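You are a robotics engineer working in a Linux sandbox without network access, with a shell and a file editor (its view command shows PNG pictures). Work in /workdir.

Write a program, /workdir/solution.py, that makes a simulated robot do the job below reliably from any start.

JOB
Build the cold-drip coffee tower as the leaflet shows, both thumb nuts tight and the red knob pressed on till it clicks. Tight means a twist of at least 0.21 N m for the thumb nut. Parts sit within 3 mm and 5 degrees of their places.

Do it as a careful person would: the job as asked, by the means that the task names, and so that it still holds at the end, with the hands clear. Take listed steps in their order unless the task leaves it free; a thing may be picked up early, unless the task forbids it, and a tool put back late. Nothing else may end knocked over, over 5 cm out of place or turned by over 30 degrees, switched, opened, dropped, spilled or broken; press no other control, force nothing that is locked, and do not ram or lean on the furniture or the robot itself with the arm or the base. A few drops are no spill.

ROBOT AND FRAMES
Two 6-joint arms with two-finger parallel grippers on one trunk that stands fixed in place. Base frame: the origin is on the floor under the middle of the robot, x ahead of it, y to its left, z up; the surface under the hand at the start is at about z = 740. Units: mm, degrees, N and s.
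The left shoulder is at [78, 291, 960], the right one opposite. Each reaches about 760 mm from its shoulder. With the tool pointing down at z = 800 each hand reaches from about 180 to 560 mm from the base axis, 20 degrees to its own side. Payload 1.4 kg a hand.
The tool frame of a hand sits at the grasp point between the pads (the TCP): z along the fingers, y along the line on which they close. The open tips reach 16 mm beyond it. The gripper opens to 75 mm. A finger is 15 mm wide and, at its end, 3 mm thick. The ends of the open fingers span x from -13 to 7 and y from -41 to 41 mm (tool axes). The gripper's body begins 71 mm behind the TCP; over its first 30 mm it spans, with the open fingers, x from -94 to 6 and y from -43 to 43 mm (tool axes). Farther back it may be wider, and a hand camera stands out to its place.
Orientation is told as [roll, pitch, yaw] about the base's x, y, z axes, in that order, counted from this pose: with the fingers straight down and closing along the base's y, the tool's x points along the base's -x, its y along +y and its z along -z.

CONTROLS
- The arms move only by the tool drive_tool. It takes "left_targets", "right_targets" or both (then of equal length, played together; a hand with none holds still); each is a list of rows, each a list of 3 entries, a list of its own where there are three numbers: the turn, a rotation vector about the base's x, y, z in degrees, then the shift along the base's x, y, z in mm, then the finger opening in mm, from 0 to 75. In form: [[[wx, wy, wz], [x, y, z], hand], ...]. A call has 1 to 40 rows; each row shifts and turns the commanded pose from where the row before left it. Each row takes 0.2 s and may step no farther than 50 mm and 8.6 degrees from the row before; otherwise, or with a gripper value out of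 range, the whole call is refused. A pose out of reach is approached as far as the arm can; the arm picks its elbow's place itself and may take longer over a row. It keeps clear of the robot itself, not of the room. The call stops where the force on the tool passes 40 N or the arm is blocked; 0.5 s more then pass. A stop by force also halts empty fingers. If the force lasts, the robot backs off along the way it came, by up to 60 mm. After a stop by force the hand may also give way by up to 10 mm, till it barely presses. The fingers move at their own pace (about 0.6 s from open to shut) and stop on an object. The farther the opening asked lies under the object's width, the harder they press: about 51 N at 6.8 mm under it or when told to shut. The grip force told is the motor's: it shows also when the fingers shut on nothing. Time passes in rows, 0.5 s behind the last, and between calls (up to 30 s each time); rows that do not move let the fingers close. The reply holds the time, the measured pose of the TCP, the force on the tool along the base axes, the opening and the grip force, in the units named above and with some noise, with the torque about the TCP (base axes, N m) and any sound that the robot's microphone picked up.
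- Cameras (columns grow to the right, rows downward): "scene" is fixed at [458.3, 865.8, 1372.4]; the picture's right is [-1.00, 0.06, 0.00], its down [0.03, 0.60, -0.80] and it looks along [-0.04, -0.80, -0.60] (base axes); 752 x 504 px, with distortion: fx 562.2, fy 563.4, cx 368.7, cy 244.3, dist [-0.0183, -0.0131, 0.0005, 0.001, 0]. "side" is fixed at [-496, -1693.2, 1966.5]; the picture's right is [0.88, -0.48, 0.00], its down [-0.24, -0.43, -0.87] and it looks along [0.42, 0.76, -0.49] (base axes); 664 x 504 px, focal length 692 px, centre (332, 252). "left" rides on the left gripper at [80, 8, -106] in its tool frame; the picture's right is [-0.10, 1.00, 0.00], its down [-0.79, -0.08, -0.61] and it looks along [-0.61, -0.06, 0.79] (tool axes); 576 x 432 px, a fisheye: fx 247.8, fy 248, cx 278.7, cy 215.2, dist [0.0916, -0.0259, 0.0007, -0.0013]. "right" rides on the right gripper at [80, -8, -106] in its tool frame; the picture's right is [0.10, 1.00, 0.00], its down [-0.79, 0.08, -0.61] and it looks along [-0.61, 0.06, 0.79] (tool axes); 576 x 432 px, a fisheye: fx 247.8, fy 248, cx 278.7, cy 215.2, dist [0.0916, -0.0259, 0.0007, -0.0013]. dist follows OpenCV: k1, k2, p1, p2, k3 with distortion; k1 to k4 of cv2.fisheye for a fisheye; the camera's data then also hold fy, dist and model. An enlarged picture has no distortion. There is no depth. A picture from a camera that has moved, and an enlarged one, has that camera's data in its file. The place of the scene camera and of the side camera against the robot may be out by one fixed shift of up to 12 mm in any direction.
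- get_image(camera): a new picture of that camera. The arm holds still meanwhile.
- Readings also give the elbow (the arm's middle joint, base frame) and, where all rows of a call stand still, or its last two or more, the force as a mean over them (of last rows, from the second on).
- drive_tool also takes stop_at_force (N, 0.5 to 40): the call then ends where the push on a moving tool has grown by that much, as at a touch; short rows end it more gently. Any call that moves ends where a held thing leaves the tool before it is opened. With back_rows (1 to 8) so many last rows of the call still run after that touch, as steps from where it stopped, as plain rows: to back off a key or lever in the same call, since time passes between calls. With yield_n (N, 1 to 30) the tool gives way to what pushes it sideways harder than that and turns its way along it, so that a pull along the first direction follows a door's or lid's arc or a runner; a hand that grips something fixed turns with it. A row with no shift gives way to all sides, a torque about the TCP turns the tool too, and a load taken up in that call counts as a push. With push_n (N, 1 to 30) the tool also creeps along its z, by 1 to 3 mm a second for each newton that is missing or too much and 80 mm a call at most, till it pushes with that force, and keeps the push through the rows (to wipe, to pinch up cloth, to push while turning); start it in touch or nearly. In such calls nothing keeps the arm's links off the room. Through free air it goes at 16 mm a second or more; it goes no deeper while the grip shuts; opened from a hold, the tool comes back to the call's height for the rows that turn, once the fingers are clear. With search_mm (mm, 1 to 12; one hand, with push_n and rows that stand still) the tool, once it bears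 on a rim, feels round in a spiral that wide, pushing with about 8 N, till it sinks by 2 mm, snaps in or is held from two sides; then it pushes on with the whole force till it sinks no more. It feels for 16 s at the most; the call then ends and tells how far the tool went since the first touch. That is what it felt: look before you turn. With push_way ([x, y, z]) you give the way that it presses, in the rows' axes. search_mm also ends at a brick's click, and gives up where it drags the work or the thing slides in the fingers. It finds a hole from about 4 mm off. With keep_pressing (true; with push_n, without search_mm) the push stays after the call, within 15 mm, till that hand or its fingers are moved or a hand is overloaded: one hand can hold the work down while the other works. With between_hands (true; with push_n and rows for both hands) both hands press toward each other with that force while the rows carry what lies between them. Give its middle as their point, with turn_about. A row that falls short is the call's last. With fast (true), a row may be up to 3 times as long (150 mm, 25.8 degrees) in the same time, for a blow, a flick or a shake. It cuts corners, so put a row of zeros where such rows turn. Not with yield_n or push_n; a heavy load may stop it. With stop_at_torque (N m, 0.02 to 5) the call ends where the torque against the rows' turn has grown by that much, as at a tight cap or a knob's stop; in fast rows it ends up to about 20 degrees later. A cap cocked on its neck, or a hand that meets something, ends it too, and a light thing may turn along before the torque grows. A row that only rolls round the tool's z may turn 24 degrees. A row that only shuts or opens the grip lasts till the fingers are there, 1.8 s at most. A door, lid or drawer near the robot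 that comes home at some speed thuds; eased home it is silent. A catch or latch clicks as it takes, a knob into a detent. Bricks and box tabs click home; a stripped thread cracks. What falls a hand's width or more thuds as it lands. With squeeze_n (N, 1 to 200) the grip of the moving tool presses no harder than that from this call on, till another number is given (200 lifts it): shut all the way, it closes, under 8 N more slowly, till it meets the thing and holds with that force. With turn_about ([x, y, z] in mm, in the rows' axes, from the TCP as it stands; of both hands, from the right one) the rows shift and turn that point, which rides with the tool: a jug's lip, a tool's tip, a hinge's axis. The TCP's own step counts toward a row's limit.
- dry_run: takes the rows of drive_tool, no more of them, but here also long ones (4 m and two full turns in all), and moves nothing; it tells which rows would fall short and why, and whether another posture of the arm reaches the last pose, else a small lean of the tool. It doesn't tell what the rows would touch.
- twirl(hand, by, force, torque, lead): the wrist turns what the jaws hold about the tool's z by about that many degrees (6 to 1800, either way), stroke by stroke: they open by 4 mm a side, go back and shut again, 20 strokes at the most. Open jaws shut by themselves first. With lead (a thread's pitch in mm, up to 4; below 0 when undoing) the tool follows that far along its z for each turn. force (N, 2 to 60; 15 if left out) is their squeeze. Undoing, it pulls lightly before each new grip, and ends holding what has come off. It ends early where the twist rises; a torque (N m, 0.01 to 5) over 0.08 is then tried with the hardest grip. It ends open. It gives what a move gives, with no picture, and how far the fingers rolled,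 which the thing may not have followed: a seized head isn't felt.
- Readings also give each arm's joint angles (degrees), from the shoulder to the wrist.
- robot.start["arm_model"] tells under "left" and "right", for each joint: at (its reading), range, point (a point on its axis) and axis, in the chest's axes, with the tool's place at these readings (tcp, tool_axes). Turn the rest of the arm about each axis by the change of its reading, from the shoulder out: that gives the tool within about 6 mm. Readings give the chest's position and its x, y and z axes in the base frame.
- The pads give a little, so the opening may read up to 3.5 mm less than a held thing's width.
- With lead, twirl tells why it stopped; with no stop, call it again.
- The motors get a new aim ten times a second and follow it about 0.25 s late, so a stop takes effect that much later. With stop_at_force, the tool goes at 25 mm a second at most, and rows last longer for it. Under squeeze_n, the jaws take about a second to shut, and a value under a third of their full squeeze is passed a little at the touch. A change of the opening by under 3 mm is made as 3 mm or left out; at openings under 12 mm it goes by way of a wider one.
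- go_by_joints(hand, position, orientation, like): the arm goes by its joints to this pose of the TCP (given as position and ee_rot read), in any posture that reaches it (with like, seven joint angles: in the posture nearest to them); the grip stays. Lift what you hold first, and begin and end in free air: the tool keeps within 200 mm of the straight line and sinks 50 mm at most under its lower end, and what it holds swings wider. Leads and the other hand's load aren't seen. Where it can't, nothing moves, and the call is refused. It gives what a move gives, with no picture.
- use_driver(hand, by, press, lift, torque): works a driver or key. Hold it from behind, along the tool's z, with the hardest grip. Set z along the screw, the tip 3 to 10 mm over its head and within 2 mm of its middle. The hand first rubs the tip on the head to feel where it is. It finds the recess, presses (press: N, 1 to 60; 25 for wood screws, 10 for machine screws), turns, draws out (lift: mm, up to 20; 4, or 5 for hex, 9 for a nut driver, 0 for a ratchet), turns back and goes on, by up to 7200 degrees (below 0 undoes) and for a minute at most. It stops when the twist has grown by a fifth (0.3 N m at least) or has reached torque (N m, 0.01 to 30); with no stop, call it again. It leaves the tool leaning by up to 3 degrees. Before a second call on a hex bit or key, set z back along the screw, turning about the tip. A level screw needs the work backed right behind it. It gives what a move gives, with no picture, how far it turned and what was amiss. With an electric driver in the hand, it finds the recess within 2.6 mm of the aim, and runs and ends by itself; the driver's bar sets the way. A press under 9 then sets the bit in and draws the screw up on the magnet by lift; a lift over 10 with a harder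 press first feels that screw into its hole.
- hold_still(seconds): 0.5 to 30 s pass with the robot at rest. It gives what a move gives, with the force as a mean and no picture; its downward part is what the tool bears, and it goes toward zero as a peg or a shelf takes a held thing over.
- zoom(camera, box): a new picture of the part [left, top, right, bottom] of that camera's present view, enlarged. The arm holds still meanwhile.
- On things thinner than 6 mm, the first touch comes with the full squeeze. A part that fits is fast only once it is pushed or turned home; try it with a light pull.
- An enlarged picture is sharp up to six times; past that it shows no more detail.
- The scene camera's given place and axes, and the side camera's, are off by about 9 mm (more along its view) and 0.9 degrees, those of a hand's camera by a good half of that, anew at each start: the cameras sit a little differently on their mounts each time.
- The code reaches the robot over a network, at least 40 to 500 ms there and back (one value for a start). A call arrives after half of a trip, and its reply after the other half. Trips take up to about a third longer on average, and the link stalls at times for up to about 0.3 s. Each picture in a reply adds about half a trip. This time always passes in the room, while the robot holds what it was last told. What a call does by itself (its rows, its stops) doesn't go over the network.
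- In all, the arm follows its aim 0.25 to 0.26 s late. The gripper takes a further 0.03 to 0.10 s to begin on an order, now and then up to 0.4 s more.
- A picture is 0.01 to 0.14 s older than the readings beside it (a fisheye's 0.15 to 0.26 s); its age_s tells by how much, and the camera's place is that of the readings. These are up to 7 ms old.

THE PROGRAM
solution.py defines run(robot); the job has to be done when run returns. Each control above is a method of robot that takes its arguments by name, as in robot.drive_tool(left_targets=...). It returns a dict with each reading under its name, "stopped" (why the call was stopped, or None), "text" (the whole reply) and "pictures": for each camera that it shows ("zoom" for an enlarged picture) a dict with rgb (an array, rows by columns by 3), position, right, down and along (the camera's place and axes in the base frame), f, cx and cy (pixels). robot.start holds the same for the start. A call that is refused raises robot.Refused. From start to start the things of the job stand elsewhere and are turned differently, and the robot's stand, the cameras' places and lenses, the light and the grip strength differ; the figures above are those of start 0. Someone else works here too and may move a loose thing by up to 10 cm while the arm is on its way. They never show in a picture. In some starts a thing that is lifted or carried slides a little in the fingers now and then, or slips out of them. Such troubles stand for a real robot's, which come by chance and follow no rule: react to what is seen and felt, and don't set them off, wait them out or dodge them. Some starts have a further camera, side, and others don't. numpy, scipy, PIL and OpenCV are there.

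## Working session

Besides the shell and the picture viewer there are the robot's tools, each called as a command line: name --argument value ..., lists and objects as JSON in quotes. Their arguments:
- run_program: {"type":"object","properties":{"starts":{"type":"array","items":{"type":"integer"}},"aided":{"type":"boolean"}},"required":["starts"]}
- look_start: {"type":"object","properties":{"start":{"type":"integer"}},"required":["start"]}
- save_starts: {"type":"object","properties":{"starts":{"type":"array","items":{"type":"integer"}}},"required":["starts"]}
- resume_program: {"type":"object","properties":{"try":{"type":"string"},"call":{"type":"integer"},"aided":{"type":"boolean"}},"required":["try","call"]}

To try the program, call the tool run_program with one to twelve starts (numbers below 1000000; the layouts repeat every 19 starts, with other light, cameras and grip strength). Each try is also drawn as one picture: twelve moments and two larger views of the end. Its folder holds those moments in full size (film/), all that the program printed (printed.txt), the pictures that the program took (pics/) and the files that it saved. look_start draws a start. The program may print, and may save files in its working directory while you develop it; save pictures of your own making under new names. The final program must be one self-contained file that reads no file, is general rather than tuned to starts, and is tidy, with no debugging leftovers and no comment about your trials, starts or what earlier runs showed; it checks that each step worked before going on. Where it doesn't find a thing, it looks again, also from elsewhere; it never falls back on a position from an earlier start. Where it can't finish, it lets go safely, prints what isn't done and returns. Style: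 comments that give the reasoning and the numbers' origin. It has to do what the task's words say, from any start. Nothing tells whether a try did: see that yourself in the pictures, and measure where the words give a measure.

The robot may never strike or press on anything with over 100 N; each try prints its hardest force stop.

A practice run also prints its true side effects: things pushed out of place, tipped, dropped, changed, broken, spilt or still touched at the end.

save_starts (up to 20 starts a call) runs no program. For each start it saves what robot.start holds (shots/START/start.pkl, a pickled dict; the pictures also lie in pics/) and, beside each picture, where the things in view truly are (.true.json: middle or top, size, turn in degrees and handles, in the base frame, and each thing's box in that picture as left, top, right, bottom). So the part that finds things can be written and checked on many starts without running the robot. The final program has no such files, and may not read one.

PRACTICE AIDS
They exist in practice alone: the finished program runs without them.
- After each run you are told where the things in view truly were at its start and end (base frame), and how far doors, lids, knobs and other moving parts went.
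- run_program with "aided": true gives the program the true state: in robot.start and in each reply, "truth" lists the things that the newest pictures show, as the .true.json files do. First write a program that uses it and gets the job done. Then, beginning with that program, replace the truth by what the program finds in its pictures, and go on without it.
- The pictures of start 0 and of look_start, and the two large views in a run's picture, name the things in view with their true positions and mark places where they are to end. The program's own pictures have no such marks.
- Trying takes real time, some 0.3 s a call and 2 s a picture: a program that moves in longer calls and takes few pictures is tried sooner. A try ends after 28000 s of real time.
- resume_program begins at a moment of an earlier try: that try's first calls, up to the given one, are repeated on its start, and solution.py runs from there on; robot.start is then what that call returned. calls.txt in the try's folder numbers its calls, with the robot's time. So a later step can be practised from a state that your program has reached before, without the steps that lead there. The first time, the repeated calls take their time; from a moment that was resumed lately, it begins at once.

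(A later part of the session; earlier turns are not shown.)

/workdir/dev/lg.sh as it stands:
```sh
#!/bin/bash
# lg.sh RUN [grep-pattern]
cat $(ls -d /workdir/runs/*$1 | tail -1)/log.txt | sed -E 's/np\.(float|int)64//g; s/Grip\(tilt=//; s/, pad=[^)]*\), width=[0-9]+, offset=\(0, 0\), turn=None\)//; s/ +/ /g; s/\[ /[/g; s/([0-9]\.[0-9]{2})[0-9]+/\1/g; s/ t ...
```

```bash
cd /workdir; awk 'NR%8==2' mon.txt | cut -c1-120; for s in 0 20 25 21; do echo == $s; W=200 dev/lg.sh 028_start$s | grep -E 'relocate|plan|SLIP|TROUBLE|found|STALE|SOUND|closed' | grep -v 'CP' | tail -12 | cut -c1-200; done
```

```text
== 0
[118 r203] TROUBLE long 2 the long slipped out of the fingers truth [([570.0, 311.0, 800.0], -68.0, 0), ([589.0, 265.0, 800.0], -67.0, 0)] base [([285.0, -14.0, 852.0], -87.0, 0)]
[153 r258] TROUBLE long 2 the long is not to be found truth [([570.0, 311.0, 800.0], -68.0, 0), ([589.0, 265.0, 800.0], -67.0, 0)] base [([285.0, -14.0, 852.0], -87.0, 0)]
[155 r261] found long 2 [585.72 331.62 740. ] truth [([570.0, 311.0, 800.0], -68.0, 0), ([589.0, 265.0, 800.0], -67.0, 0)] base [([285.0, -14.0, 852.0], -87.0, 0)]
[155 r261] plan long 2 18.4 left (68, tip=73, (0), (-90))
[168 r273] closed 16.3 [0.46 0.4 0.09 -0.12 -0.6 -0.17]
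[197 r320] TROUBLE fitting the long sticks on its way down
[202 r329] TROUBLE fitting the long is not as it should be in the fingers
[203 r330] TROUBLE long 2 the long is not as it should be in the fingers truth [([570.0, 311.0, 800.0], -68.0, 0), ([282.0, 71.0, 1053.0], -163.0, 28)] base [([285.0, -14.0, 852.0], -87.0, 0)]
[214 r341] SOUND heard thud
[244 r384] TROUBLE long 2 the long is not to be found truth [([570.0, 311.0, 800.0], -68.0, 0), ([454.0, 70.0, 748.0], -122.0, 90)] base [([285.0, -14.0, 852.0], -87.0, 0)]
[273 r427] TROUBLE long 2 the long is not to be found truth [([570.0, 311.0, 800.0], -68.0, 0), ([454.0, 70.0, 748.0], -122.0, 90)] base [([285.0, -14.0, 852.0], -87.0, 0)]
[302 r469] TROUBLE long 2 the long is not to be found truth [([570.0, 311.0, 800.0], -68.0, 0), ([454.0, 70.0, 748.0], -122.0, 90)] base [([285.0, -14.0, 852.0], -87.0, 0)]
== 20
[41 r95] relocate nut 1 [283.89 -21.47] [480. -20.] 0.0 18.48 right (20, tip=4.5, (75), (30))
[50 r116] closed 26.7 [-0.33 -0.97 0.2 0.05 -0.89 -0.33]
[51 r120] TROUBLE base the right arm finds no way truth [([388.0, -67.0, 852.0], 94.0, 0)] base [([388.0, -67.0, 852.0], 94.0, 0)]
[51 r123] TROUBLE base the right arm finds no way truth [([388.0, -67.0, 852.0], 94.0, 0)] base [([388.0, -67.0, 852.0], 94.0, 0)]
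[51 r125] TROUBLE base the right arm finds no way truth [([388.0, -67.0, 852.0], 94.0, 0)] base [([388.0, -67.0, 852.0], 94.0, 0)]
[51 r128] TROUBLE base the right arm finds no way truth [([388.0, -67.0, 852.0], 94.0, 0)] base [([388.0, -67.0, 852.0], 94.0, 0)]
[51 r131] TROUBLE base the right arm finds no way truth [([388.0, -67.0, 852.0], 94.0, 0)] base [([388.0, -67.0, 852.0], 94.0, 0)]
[51 r134] TROUBLE base the right arm finds no way truth [([388.0, -67.0, 852.0], 94.0, 0)] base [([388.0, -67.0, 852.0], 94.0, 0)]
== 25
[41 r115] relocate knob [236.64 -65. ] [380. -140.] 0.0 14.06 right (5, tip=3, (90), (45))
[49 r136] closed 22.6 [0.21 0.83 0.59 0.52 -1.12 -0.42]
[50 r139] TROUBLE base the right arm finds no way truth [([361.0, -28.0, 852.0], 6.0, 0)] base [([361.0, -28.0, 852.0], 6.0, 0)]
[50 r141] TROUBLE base the right arm finds no way truth [([361.0, -28.0, 852.0], 6.0, 0)] base [([361.0, -28.0, 852.0], 6.0, 0)]
[50 r143] TROUBLE base the right arm finds no way truth [([361.0, -28.0, 852.0], 6.0, 0)] base [([361.0, -28.0, 852.0], 6.0, 0)]
[50 r145] TROUBLE base the right arm finds no way truth [([361.0, -28.0, 852.0], 6.0, 0)] base [([361.0, -28.0, 852.0], 6.0, 0)]
[50 r147] TROUBLE base the right arm finds no way truth [([361.0, -28.0, 852.0], 6.0, 0)] base [([361.0, -28.0, 852.0], 6.0, 0)]
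[50 r149] TROUBLE base the right arm finds no way truth [([361.0, -28.0, 852.0], 6.0, 0)] base [([361.0, -28.0, 852.0], 6.0, 0)]
== 21
[728 r1416] closed 26.8 [0. 0.03 -0.46 0.12 -0.03 0.01]
[729 r1417] SLIP nut 2 [643.68 242.22 769.96] 0.0 truth [([287.0, 58.0, 959.0], 29.0, 0)] base [([285.0, -4.0, 852.0], -92.0, 0)]
[729 r1417] TROUBLE nut 2 the nut slipped out of the fingers truth [([287.0, 58.0, 959.0], 29.0, 0)] base [([285.0, -4.0, 852.0], -92.0, 0)]
[730 r1418] found nut 2 [647.87 244.09 739.99] truth [([287.0, 58.0, 959.0], 29.0, 0)] base [([285.0, -4.0, 852.0], -92.0, 0)]
[730 r1420] relocate nut 2 [647.87 244.09] [420. 0.] 0.0 16.98 left (42, tip=4.5, (0), (-75))
[740 r1429] closed 26.8 [-0.5 -0.99 -0.2 0.04 -0.36 -0.13]
[749 r1443] plan nut 2 11.9 right (0, tip=4.5, (75), (-75))
[761 r1457] closed 26.8 [-1. 0.13 0.54 0.33 -0.61 -0.12]
[806 r1551] TROUBLE fitting the nut is not on its rod
[807 r1551] TROUBLE nut 2 the nut is not on its rod truth [([287.0, 58.0, 959.0], 29.0, 0)] base [([285.0, -4.0, 852.0], -92.0, 0)]
[835 r1590] TROUBLE nut 2 the nut is not to be found truth [([287.0, 58.0, 959.0], 29.0, 0)] base [([285.0, -4.0, 852.0], -92.0, 0)]
[863 r1628] TROUBLE nut 2 the nut is not to be found truth [([287.0, 58.0, 959.0], 29.0, 0)] base [([285.0, -4.0, 852.0], -92.0, 0)]awk: fatal: cannot open file `mon.txt' for reading: No such file or directory
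```

```bash
cd /workdir; wc dev/src/*.py; ls runs | tail -20
```

```text
    18     63    448 dev/src/00_head.py
   180    878   6739 dev/src/10_geometry.py
   165   1198   8753 dev/src/20_shapes.py
   169    943   7984 dev/src/30_chain.py
   173   1190   9663 dev/src/40_vision.py
   157   1111   8976 dev/src/45_search.py
   133    756   6506 dev/src/50_arm.py
   250   1447  12624 dev/src/60_room.py
   159   1059   7757 dev/src/65_survey.py
   227   1582  11402 dev/src/70_plan.py
   274   1478  12033 dev/src/75_hands.py
   390   1937  17535 dev/src/80_tower.py
  2295  13642 110420 total
017_start3
018_start0
018_start10
018_start3
019_start10
020_start10
021_start10
021_start3
022_start10
023_start10
024_start10
025_start10
026_start10
027_start10
028_start0
028_start20
028_start21
028_start23
028_start24
028_start25
```

```bash
cd /workdir; cat dev/src/00_head.py dev/src/10_geometry.py dev/src/20_shapes.py dev/src/30_chain.py
```

```text
"""Build the cold-drip coffee tower in the order of its leaflet."""
import collections
import functools
import itertools

import cv2
import numpy as np
from scipy.sparse.csgraph import dijkstra
from scipy.spatial import ConvexHull
from scipy.spatial.distance import cdist

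TABLE = 740.0       # height of the work top, from the task
OPEN = 75.0         # the gripper's widest opening


class Trouble(Exception):
    """A step did not work out."""


# ---------------------------------------------------------------------------
# Geometry. Poses are 4 x 4 matrices; lengths are in mm and angles in degrees.
# ---------------------------------------------------------------------------

def rot(vector):
    return cv2.Rodrigues(np.radians(np.asarray(vector, float)))[0]


def rotvec(R):
    sine = np.array([R[2, 1] - R[1, 2], R[0, 2] - R[2, 0], R[1, 0] - R[0, 1]]) / 2
    size, cosine = np.linalg.norm(sine), (np.trace(R) - 1) / 2
    if size < 1e-4 and cosine < 0:
        return np.degrees(cv2.Rodrigues(np.ascontiguousarray(R))[0].ravel())
    return np.degrees(sine * (np.arctan2(size, cosine) / size if size > 1e-12 else 1))


def frame(*axes):
    """The rotation nearest to three rounded axes."""
    left, _, right = np.linalg.svd(np.array(axes, float).T)
    return left @ right


def pose(place=(0, 0, 0), R=None):
    T = np.eye(4)
    T[:3, 3] = place
    if R is not None:
        T[:3, :3] = R
    return T


def upright(x, y, yaw=0, z=TABLE):
    return pose((x, y, z), rot((0, 0, yaw)))


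def inverse(T):
    return pose(-T[:3, :3].T @ T[:3, 3], T[:3, :3].T)


def carry(T, points):
    return np.asarray(points, float) @ T[:3, :3].T + T[:3, 3]


def nudged(T, twist):
    """T shifted and turned by six numbers given in its own axes."""
    return T @ pose(twist[:3], rot(twist[3:]))


def twist_between(A, B):
    D = inverse(A) @ B
    return np.r_[D[:3, 3], rotvec(D[:3, :3])]


def shifted(T, shift):
    return pose(T[:3, 3] + shift, T[:3, :3])


def raised(T, height):
    return shifted(T, (0, 0, height))


def gap(A, B):
    """Distance and angle between two poses."""
    twist = twist_between(A, B)
    return np.linalg.norm(twist[:3]), np.linalg.norm(twist[3:])


def between(A, B, step, turn):
    """Evenly spaced poses after A up to B, at most step mm and turn degrees apart."""
    count = int(max(1, *np.ceil(np.divide(gap(A, B), (step, turn)))))
    return [nudged(A, twist_between(A, B) * (i + 1) / count) for i in range(count)]


def unit(vector):
    return np.asarray(vector, float) / np.linalg.norm(vector)


def yaw_of(T):
    return np.degrees(np.arctan2(T[1, 0], T[0, 0]))


def lean_of(T):
    return np.degrees(np.arccos(np.clip(T[2, 2], -1, 1)))


def wrapped(angle, period=360):
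    return (angle + period / 2) % period - period / 2


DOWN = np.diag([-1.0, 1.0, -1.0])       # the tool's axes at roll = pitch = yaw = 0


def attitude(heading, tilt):
    """Tool axes with level jaws, the fingers tilted from straight down toward the heading."""
    return rot((0, 0, heading)) @ rot((0, -tilt, 0)) @ DOWN


def rectangle(x0, x1, y0, y1, *heights):
    return [(x, y, z) for z in heights for x, y in ((x0, y0), (x1, y0), (x1, y1), (x0, y1))]


def ring(radius, z, x=0.0, count=12):
    angle = np.arange(count) * 2 * np.pi / count
    return np.c_[x + radius * np.cos(angle), radius * np.sin(angle), np.full(count, float(z))]


def slab_distance(size, T, points):
    """How far points (x, y) lie outside a level rectangle at the pose T."""
    local = np.abs((points - T[:2, 3]) @ T[:2, :2])
    return np.linalg.norm(np.maximum(local - np.divide(size[:2], 2), 0), axis=-1)


class Hull:
    """A convex solid, kept as its bounding planes."""

    def __init__(self, corners):
        self.hull = ConvexHull(corners)
        self.planes = np.unique(self.hull.equations.round(5), axis=0)

    def skin(self, step):
        """Its corners, and points about step mm apart on the edges of its triangles."""
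        corners = self.hull.points
        points = list(corners[self.hull.vertices])
        for i, j in {tuple(sorted(pair)) for face in self.hull.simplices for pair in itertools.combinations(face, 2)}:
            for point in np.linspace(corners[i], corners[j], int(np.linalg.norm(corners[i] - corners[j]) / step) + 2):
                if cdist([point], points).min() > 0.7 * step:
                    points.append(point)
        return np.array(points)

    def distance(self, points):
        """Negative inside; never more than the true distance outside."""
        return (points @ self.planes[:, :3].T + self.planes[:, 3]).max(axis=-1)

    def hides(self, points, eye, swell):
        """Which sight lines from the points to the eye pass through the swollen solid."""
        start = points @ self.planes[:, :3].T + self.planes[:, 3] - swell
        slope = (eye - points) @ self.planes[:, :3].T
        slope[np.abs(slope) < 1e-9] = 1e-9
        enter = np.where(slope < 0, -start / slope, 0).max(axis=1)
        leave = np.where(slope > 0, -start / slope, 1).min(axis=1)
        return np.maximum(enter, 0) < np.minimum(leave, 1)


class Tube:
    """An upright hollow cylinder on the x axis of its part."""

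    def __init__(self, bore, radius, z0, z1, x=0.0):
        self.bore, self.radius, self.z0, self.z1, self.x = bore, radius, z0, z1, x

    def hides(self, points, eye, swell):
        way = eye - points
        way[np.abs(way) < 1e-9] = 1e-9
        ends = (np.array([[self.z0 - swell], [self.z1 + swell]]) - points[:, 2]) / way[:, 2]
        first, last = np.maximum(ends.min(axis=0), 0), np.minimum(ends.max(axis=0), 1)
        start, way = points[:, :2] - (self.x, 0), way[:, :2]
        nearest = np.clip(-(start * way).sum(axis=1) / (way * way).sum(axis=1), first, last)
        reach = [np.linalg.norm(start + t[:, None] * way, axis=1) for t in (nearest, first, last)]
        return ((first < last) & (reach[0] < self.radius + swell)
                & (np.maximum(reach[1], reach[2]) > self.bore - swell))

    def outline(self, eye):
        """The two lines along which the wall turns away from the eye."""
        across = eye[:2] - (self.x, 0)
        distance = np.linalg.norm(across)
        if self.z1 - self.z0 < 5 or distance < self.radius + 1:
            return []
        angles = np.arctan2(across[1], across[0]) + np.arccos(self.radius / distance) * np.array([1, -1])
        feet = np.c_[self.x + self.radius * np.cos(angles), self.radius * np.sin(angles)]
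        return [((*foot, self.z0 + 1), (*foot, self.z1 - 1)) for foot in feet]

    def balls(self):
        """Rows of x, y, z and radius that stand for the solid in clearance checks."""
        if self.radius < 10:
            heights = np.linspace(self.z0 + 2, self.z1 - 2, int((self.z1 - self.z0) / 6) + 2)
            return np.array([(self.x, 0, z, self.radius) for z in heights])
        heights = np.linspace(self.z0, self.z1, int((self.z1 - self.z0) / 10) + 2)
        points = [ring(self.radius, z, self.x, int(self.radius * 0.8)) for z in heights]
        points += [ring(r, self.z1, self.x, int(r * 0.7) + 1) for r in np.arange(self.radius - 9, self.bore, -9)]
        return np.pad(np.vstack(points), ((0, 0), (0, 1)))


# ---------------------------------------------------------------------------
# The things of the job. Sizes were measured in close-up pictures; each part's
# origin is the middle of its foot.
# ---------------------------------------------------------------------------

class Shape:
    """What a part looks like (circles, lines), what it hides (solids) and the room it takes."""

    def __init__(self, tubes=(), circles=(), lines=(), slab=None, rounding=0, feet=0, glass=()):
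        self.tubes = [Tube(*tube) for tube in tubes]
        self.circles, self.lines, self.solids = list(circles), list(lines), list(self.tubes)
        self.slab, self.rounding = slab, rounding
        balls = [tube.balls() for tube in self.tubes + [Tube(*tube) for tube in glass]]
        if slab:
            x, y, z = np.divide(slab, (2, 2, 1)) - rounding
            self.corners = np.array(rectangle(-x, x, -y, y, feet + rounding, z))
            self.solids.append(Hull(self.corners))
            balls.append([(u, v, slab[2] - 2, 2) for u in np.linspace(2 - slab[0] / 2, slab[0] / 2 - 2, slab[0] // 10)
                          for v in np.linspace(2 - slab[1] / 2, slab[1] / 2 - 2, slab[1] // 10 + 1)])
        self.balls = np.vstack(balls) if balls else np.zeros((0, 4))
        self.height = max([tube[3] for tube in (*tubes, *glass)] + [slab[2] if slab else 0])
        self.radius = max(np.hypot(self.balls[:, 0], self.balls[:, 1]) + self.balls[:, 3], default=0)
        self.extent = np.hypot(self.radius, self.height / 2) + 2

    def slab_lines(self, eye):
        """A sharp slab shows all its level edges; a rounded one only its outline."""
        for i in range(8 if self.slab else 0):
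            a, b = self.corners[i], self.corners[i // 4 * 4 + (i + 1) % 4]
            outward = unit(np.cross(b - a, eye - a))
            sides = (self.corners - a) @ outward
            if not self.rounding or min(sides.max(), -sides.min()) < 1e-6:
                yield np.array([a, b]) - np.sign(sides.sum()) * self.rounding * outward

    def edges(self, eye, step):
        """Points about step mm apart on the edges that the eye sees, and their directions."""
        points, ways = [], []
        for radius, z, *x in self.circles:
            count = int(max(10, 2 * np.pi * radius / step))
            points.append(ring(radius, z, *x, count=count))
            ways.append(np.cross((0, 0, 1), ring(1, 0, count=count)))
        for a, b in [*self.lines, *self.slab_lines(eye), *(line for tube in self.tubes for line in tube.outline(eye))]:
            way = np.subtract(b, a)
            count = int(max(2, np.linalg.norm(way) / step))
            points.append(a + np.outer((np.arange(count) + 0.5) / count, way))
            ways.append(np.tile(unit(way), (count, 1)))
        points, ways = np.vstack(points), np.vstack(ways)
        seen = ~self.hides(points, eye, -0.15)
        return points[seen], ways[seen]

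    def hides(self, points, eye, swell):
        hidden = np.zeros(len(points), bool)
        for solid in self.solids:
            hidden |= solid.hides(points, eye, swell)
        return hidden


def cap(spigot, bore):
    """A 56 mm flange on a 7 mm spigot, with 1 mm chamfers: shower disc, collar and lid."""
    return Shape(tubes=[(bore, 28, 7, 16), (bore + 1, 27, 16, 17), (bore, spigot, 0, 7)],
                 circles=[(28, 7), (28, 16), (27, 17), (bore + 1, 17), (bore, 16), (spigot, 0.7)])


def vessel(neck, shoulder, height, band, circles=()):
    """Clear glass shows faintly and hides nothing; the cameras go mostly by its coloured band."""
    radius, low, high = band
    return Shape(tubes=[(radius - 0.1, radius, low + 0.8, high - 0.8)], circles=[(radius, low), (radius, high), *circles],
                 glass=[(neck - 3, neck, 0, shoulder), (25, 28, shoulder, height)])


def spacer(height):
    return Shape(tubes=[(4.5, 9, 0, height)], circles=[(9, 0.3), (9, height - 0.3), (4.9, height - 0.4)])


SLAB, ROD, ROD_TOP = 18, 62, 224        # the base: its slab's top, rods from the middle, their top
LEAFLET_TOP = (170, 243)            # an A3 sheet leans back this far and stands this high
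RACK_SLOTS = {"valve": 100, "short 1": 50, "short 2": 0, "long 1": -50, "long 2": -100}

# Polished rods mirror their surroundings at the very edge, so 8 mm ones look 7.6 mm thick.
SHAPES = {
    "base": Shape(slab=(170, 100, SLAB), rounding=2.5, feet=2,
                  tubes=[(29.6, 32.5, SLAB - 1, SLAB + 3.5)] + [(0, 3.8, SLAB, ROD_TOP - 1, x) for x in (-ROD, ROD)],
                  circles=[(radius, SLAB + z) for radius in (29.6, 32.5) for z in (0, 3.8)]
                  + [(2.8, ROD_TOP, x) for x in (-ROD, ROD)]),
    "shelf": Shape(slab=(160, 56, 12), circles=[(19.7, 12), (4.4, 12, -ROD), (4.4, 12, ROD)]),
    "long": spacer(100),
    "short": spacer(70),
    "carafe": vessel(28, 5, 74, (28.1, 39, 57.5), [(28, 74), (25.5, 74), (25.5, 3.5)]),
    "cup": vessel(19.2, 26, 66, (28.4, 54, 64)),
    "reservoir": vessel(14.4, 24, 78, (28.4, 64, 76)),
    "mesh": Shape(tubes=[(0, 24, 0, 3), (0, 3, 3, 18), (0, 6.5, 18, 27.5)],
                  circles=[(24, 0.2), (24, 3), (20, 3), (6.5, 18), (6, 28)]),
    "disc": cap(24.4, 3),
    "collar": cap(19.2, 15),
    "lid": cap(24.4, 4.6),
    "nut": Shape(tubes=[(4.5, 14, 4, 14), (4.5, 8.6, 0, 4)], circles=[(14, 14), (14, 4), (4.5, 14), (8.6, 0)]),
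    "valve": Shape(tubes=[(0, 3.8, 0, 97)], circles=[(2.8, 98)]),
    "knob": Shape(tubes=[(0, 12, 0, 13), (0, 11, 13, 14)], circles=[(12, 0), (12, 13), (11, 14)]),
    "rack": Shape(slab=(250, 64, 10), tubes=[(5, 11, 10, 35, RACK_SLOTS["valve"])],
                  circles=[(11, 35, RACK_SLOTS["valve"])]),
    "leaflet": Shape(lines=[((0, y, 2), (LEAFLET_TOP[0], y, LEAFLET_TOP[1])) for y in (-210, 210)]),
}

# The leaflet's order, with each part's place on the base: x along the rods' line and the height of its
# foot. Its gates are the things that it has to pass, with the height at which the foot meets each.
Step = collections.namedtuple("Step", "x foot gates")
RODS = [("base", ROD_TOP)]
STEPS = {
    "long 2": Step(ROD, SLAB, RODS),
    "long 1": Step(-ROD, SLAB, RODS),
    "carafe": Step(0, SLAB, [("base", 125), ("base", 22)]),       # at 125 the hand comes between the rods
    "shelf 1": Step(0, 118, RODS),
    "cup": Step(0, 104, [("shelf 1", 130)]),
    "mesh": Step(0, 133, [("cup", 170)]),
    "short 2": Step(ROD, 130, RODS),
    "short 1": Step(-ROD, 130, RODS),
    "disc": Step(0, 163, [("cup", 170)]),
    "shelf 2": Step(0, 200, RODS),
    "collar": Step(0, 205, [("shelf 2", 212)]),
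    "nut 1": Step(ROD, 212, RODS),
    "nut 2": Step(-ROD, 212, RODS),
    "reservoir": Step(0, 198, [("collar", 222)]),
    "valve": Step(0, 202, [("reservoir", 276), ("reservoir", 225)]),
    "lid": Step(0, 269, [("valve", 300), ("reservoir", 276)]),
    "knob": Step(0, 290.2, [("valve", 300)]),
}

# A finger's outline as its own camera sees it, in tool axes with y counted outward from the pad.
FINGER_OUTLINE = [(-48.5, 2.2, -32), (-36.9, 1.3, -20), (-17.5, 0, 1.4), (-4.8, 0, 15.4),
                  (5.5, 0, 15.4), (5.9, 2.7, 16), (6, 7.6, -11.6), (6.1, 12.6, -24)]


def fingers_shape(opening):
    outlines = [(np.array(FINGER_OUTLINE) + (0, opening / 2, 0)) * (1, side, 1) for side in (1, -1)]
    return Shape(lines=[line for outline in outlines for line in itertools.pairwise(outline)])


# The hand in tool axes, from the task's figures and from pictures by the other hand.
# A finger's rows give z, its back edge's x and its thickness; its front edge is at x = 6.
FINGER = [(16, -5, 3), (0, -19, 6), (-12, -31, 8), (-24, -43, 13), (-35, -57, 19), (-47, -92, 25), (-62, -95, 26)]
HOUSING = [Hull(rectangle(-95, 7, -46, 46, -57, -82)),
           Hull(np.vstack([ring(31, z, -44, 8) for z in (-80, -195)])),     # motors
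           Hull(rectangle(-95, -70, -17, 17, -80, -107))]
CAMERA_MOUNT = [Hull(rectangle(-15, 75, -14, 14, -110, -124)), Hull(rectangle(70, 104, -24, 24, -98, -132))]
FINGER_HULLS = {side: [Hull([corner for z, back, thick in rows
                             for corner in rectangle(back, 6, 0, side * thick, z)])
                       for rows in (FINGER[:3], FINGER[2:5], FINGER[4:])] for side in (1, -1)}


def hand_solids(opening, camera=True):
    """The hand's convex pieces, each with its shift along the tool's y."""
    return ([(hull, side * opening / 2) for side, hulls in FINGER_HULLS.items() for hull in hulls]
            + [(hull, 0) for hull in HOUSING + CAMERA_MOUNT * camera])


@functools.cache
def skin_of(hull):
    return np.pad(hull.skin(14), ((0, 0), (0, 1)))


def hand_balls(opening):
    """Points all over the hand, as balls without size."""
    return np.vstack([skin_of(hull) + (0, y, 0, 0) for hull, y in hand_solids(opening)])



# ---------------------------------------------------------------------------
# Kinematics and the running estimate
# ---------------------------------------------------------------------------

class Chain:
    """Closed-form kinematics of one arm, set up from robot.start["arm_model"].

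    Its six angles are: swivel about the vertical, three pitches (shoulder, elbow, wrist)
    and the wrist's sideways bend and roll. Each differs from a joint reading only by a
    sign and a constant.
    """

    def __init__(self, model, chest):
        joints = [0, 1, 3, 4, 5, 6]     # the third of the seven readings is a dummy
        points, axes = np.array(model["point"])[joints] + chest, np.array(model["axis"])[joints]
        tool = pose(np.add(model["tcp"], chest), frame(*model["tool_axes"]))
        wrist = points[5] + axes[5] * ((points[4] - points[5]) @ axes[5])   # the last two axes meet here
        self.foot = np.r_[points[0, :2], points[1, 2]]
        self.shoulder = np.linalg.norm(points[1] - self.foot)
        self.links = np.linalg.norm(np.diff([*points[1:4], wrist], axis=0), axis=1)
        self.wrist = carry(inverse(tool), wrist)
        self.start = tool
        sense = np.sign([axes[0, 2], 1, 1, 1, axes[4] @ np.cross(axes[3], tool[:3, 2]), axes[5] @ tool[:3, 2]])
        ranges = np.array(model["range"])[joints] - np.array(model["at"])[joints, None]
        self.low, self.high = np.sort(self.angles(tool)[0][:, None] + sense[:, None] * ranges, axis=1).T

    def angles(self, T):
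        """The angles for a tool pose, and by how many mm the arm could stretch farther."""
        wrist = carry(T, self.wrist) - self.foot
        swivel = np.degrees(np.arctan2(wrist[1], wrist[0]))
        R = rot((0, 0, -swivel)) @ T[:3, :3]
        pitch = np.arctan2(R[0, 2], R[2, 2]) % (2 * np.pi)
        upper, fore, last = self.links
        out = np.hypot(wrist[0], wrist[1]) - self.shoulder - last * np.sin(pitch)
        up = wrist[2] - last * np.cos(pitch)
        elbow = np.arccos(np.clip((out ** 2 + up ** 2 - upper ** 2 - fore ** 2) / (2 * upper * fore), -1, 1))
        shoulder = np.arctan2(out, up) - np.arctan2(fore * np.sin(elbow), upper + fore * np.cos(elbow))
        rest = [shoulder, elbow, pitch - shoulder - elbow, -np.arcsin(R[1, 2]), np.arctan2(R[1, 0], R[1, 1])]
        return np.r_[swivel, np.degrees(rest)], upper + fore - np.hypot(out, up)

    def joints(self, angles):
        """The places of shoulder, elbow, wrist pitch joint and wrist centre."""
        swivel, pitches = np.radians(angles[0]), np.radians(np.cumsum(angles[1:4]))
        out = self.shoulder + np.cumsum(np.r_[0, self.links * np.sin(pitches)])
        up = np.cumsum(np.r_[0, self.links * np.cos(pitches)])
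        return self.foot + np.c_[out * np.cos(swivel), out * np.sin(swivel), up]

    def tool(self, angles):
        R = (rot((0, 0, angles[0])) @ rot((0, angles[1:4].sum(), 0))
             @ rot((angles[4], 0, 0)) @ rot((0, 0, angles[5])))
        return pose(self.joints(angles)[3] - R @ self.wrist, R)

    def balls(self, angles):
        """Rows of x, y, z and radius that cover the links and the wrist's side motor."""
        shoulder, elbow, pitch, wrist = self.joints(angles)
        side = rot((0, 0, angles[0])) @ rot((0, angles[1:4].sum(), 0)) @ (-1, 0, 0)
        centres = [*np.linspace(shoulder, elbow, 5), *np.linspace(elbow, pitch, 6)[1:],
                   wrist + 55 * side, pitch + 40 * side, wrist]
        return np.c_[centres, [50, 40, 40, 40, 55, 45, 40, 40, 40, 45, 42, 35, 36]]


class Belief:
    """One Gaussian over every unknown: the errors of arms and cameras, and the parts' places."""

    def __init__(self):
        self.mean, self.cov = np.zeros(0), np.zeros((0, 0))

    def add(self, sigma):
        slot = len(self.mean) + np.arange(len(sigma))
        self.mean, self.cov = np.pad(self.mean, (0, len(slot))), np.pad(self.cov, (0, len(slot)))
        self.loosen(slot, sigma)
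        return slot

    def loosen(self, slot, sigma):
        self.cov[slot, slot] += np.square(sigma)

    def fade(self, slot, keep, sigma):
        """Keep only a share of what is known about these unknowns; sigma is their natural spread."""
        keep = np.broadcast_to(keep, len(slot))
        self.mean[slot] *= keep
        self.cov[slot] *= keep[:, None]
        self.cov[:, slot] *= keep
        self.loosen(slot, np.sqrt(1 - keep ** 2) * sigma)

    def slopes(self, function, slots):
        """How the pose function(mean) moves, in its own axes, with each unknown."""
        centre, slopes = function(self.mean), np.zeros((6, len(self.mean)))
        for i in slots:
            mean = self.mean.copy()
            mean[i] += 0.01
            slopes[:, i] = twist_between(centre, function(mean)) / 0.01
        return slopes

    def update(self, slopes, information, pull):
        """Kalman update with a measurement of a pose, in information form."""
        cross = self.cov @ slopes.T
        gain = cross @ np.linalg.inv(np.eye(6) + information @ slopes @ cross)
        self.mean += gain @ pull
        self.cov -= gain @ information @ cross.T
        self.cov = (self.cov + self.cov.T) / 2


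class Frame:
    """A pose under estimation: a nominal pose on a parent, corrected by six unknowns."""

    def __init__(self, belief):
        self.belief, self.slot = belief, belief.add(np.ones(6))
        self.parent = self.rest = None

    def put(self, parent, rest, sigma):
        self.parent, self.rest = parent, rest
        self.belief.fade(self.slot, 0.0, np.array(sigma))

    def relative(self, mean=None):
        return nudged(self.rest, (self.belief.mean if mean is None else mean)[self.slot])

    def pose(self, mean=None):
        return self.parent.pose(mean) @ self.relative(mean) if self.parent else self.relative(mean)

    def slots(self):
        return np.r_[self.slot, self.parent.slots()] if self.parent else self.slot


class Body(Frame):
    """A thing that rests on the table (no parent), in a hand or on the tower."""

    def __init__(self, belief, name):
        super().__init__(belief)
        self.name, self.kind = name, name.split()[0]
        self.shape, self.last = SHAPES[self.kind], None

    def lose(self):
        """Forget the thing's place. It is most likely on the table, below where it was."""
        if self.rest is not None:
            self.last = self.pose()[:2, 3]
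        self.parent = self.rest = None

    def balls(self, T=None):
        return np.c_[carry(self.pose() if T is None else T, self.shape.balls[:, :3]), self.shape.balls[:, 3]]

    def middle(self):
        return carry(self.pose(), (0, 0, self.shape.height / 2))

    def distance(self, points):
        """How far points of the table (x, y) lie outside its footprint."""
        return slab_distance(self.shape.slab or (0, 0), self.pose(), points) - (not self.shape.slab) * self.shape.radius

    def doubt(self, shift, turn=0.0):
        """The thing may have slid or turned on what it stands on."""
        self.belief.loosen(self.slot, np.array([shift, shift, 0, 0, 0, turn]))

    def doubt_grip(self, shift, turn):
        """The thing may have slid in the plane of the pads that hold it, or swung between them."""
        hand = inverse(self.relative())
        along, across, deep = hand[:3, :3].T
        swing = np.r_[np.cross(carry(hand, self.parent.grip.pad), np.radians(across)), across]
        for twist in (np.r_[shift * along, 0, 0, 0], np.r_[shift * deep, 0, 0, 0], turn * swing):
            self.belief.cov[np.ix_(self.slot, self.slot)] += np.outer(twist, twist)

    def bounds(self, margin):
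        """Points round the thing, for a camera to frame."""
        heights = (-margin, self.shape.height + margin)
        if self.shape.slab:
            x, y = np.divide(self.shape.slab[:2], 2) + margin
            return carry(self.pose(), rectangle(-x, x, -y, y, *heights))
        return carry(self.pose(), np.vstack([ring(self.shape.radius + margin, z) for z in heights]))
```

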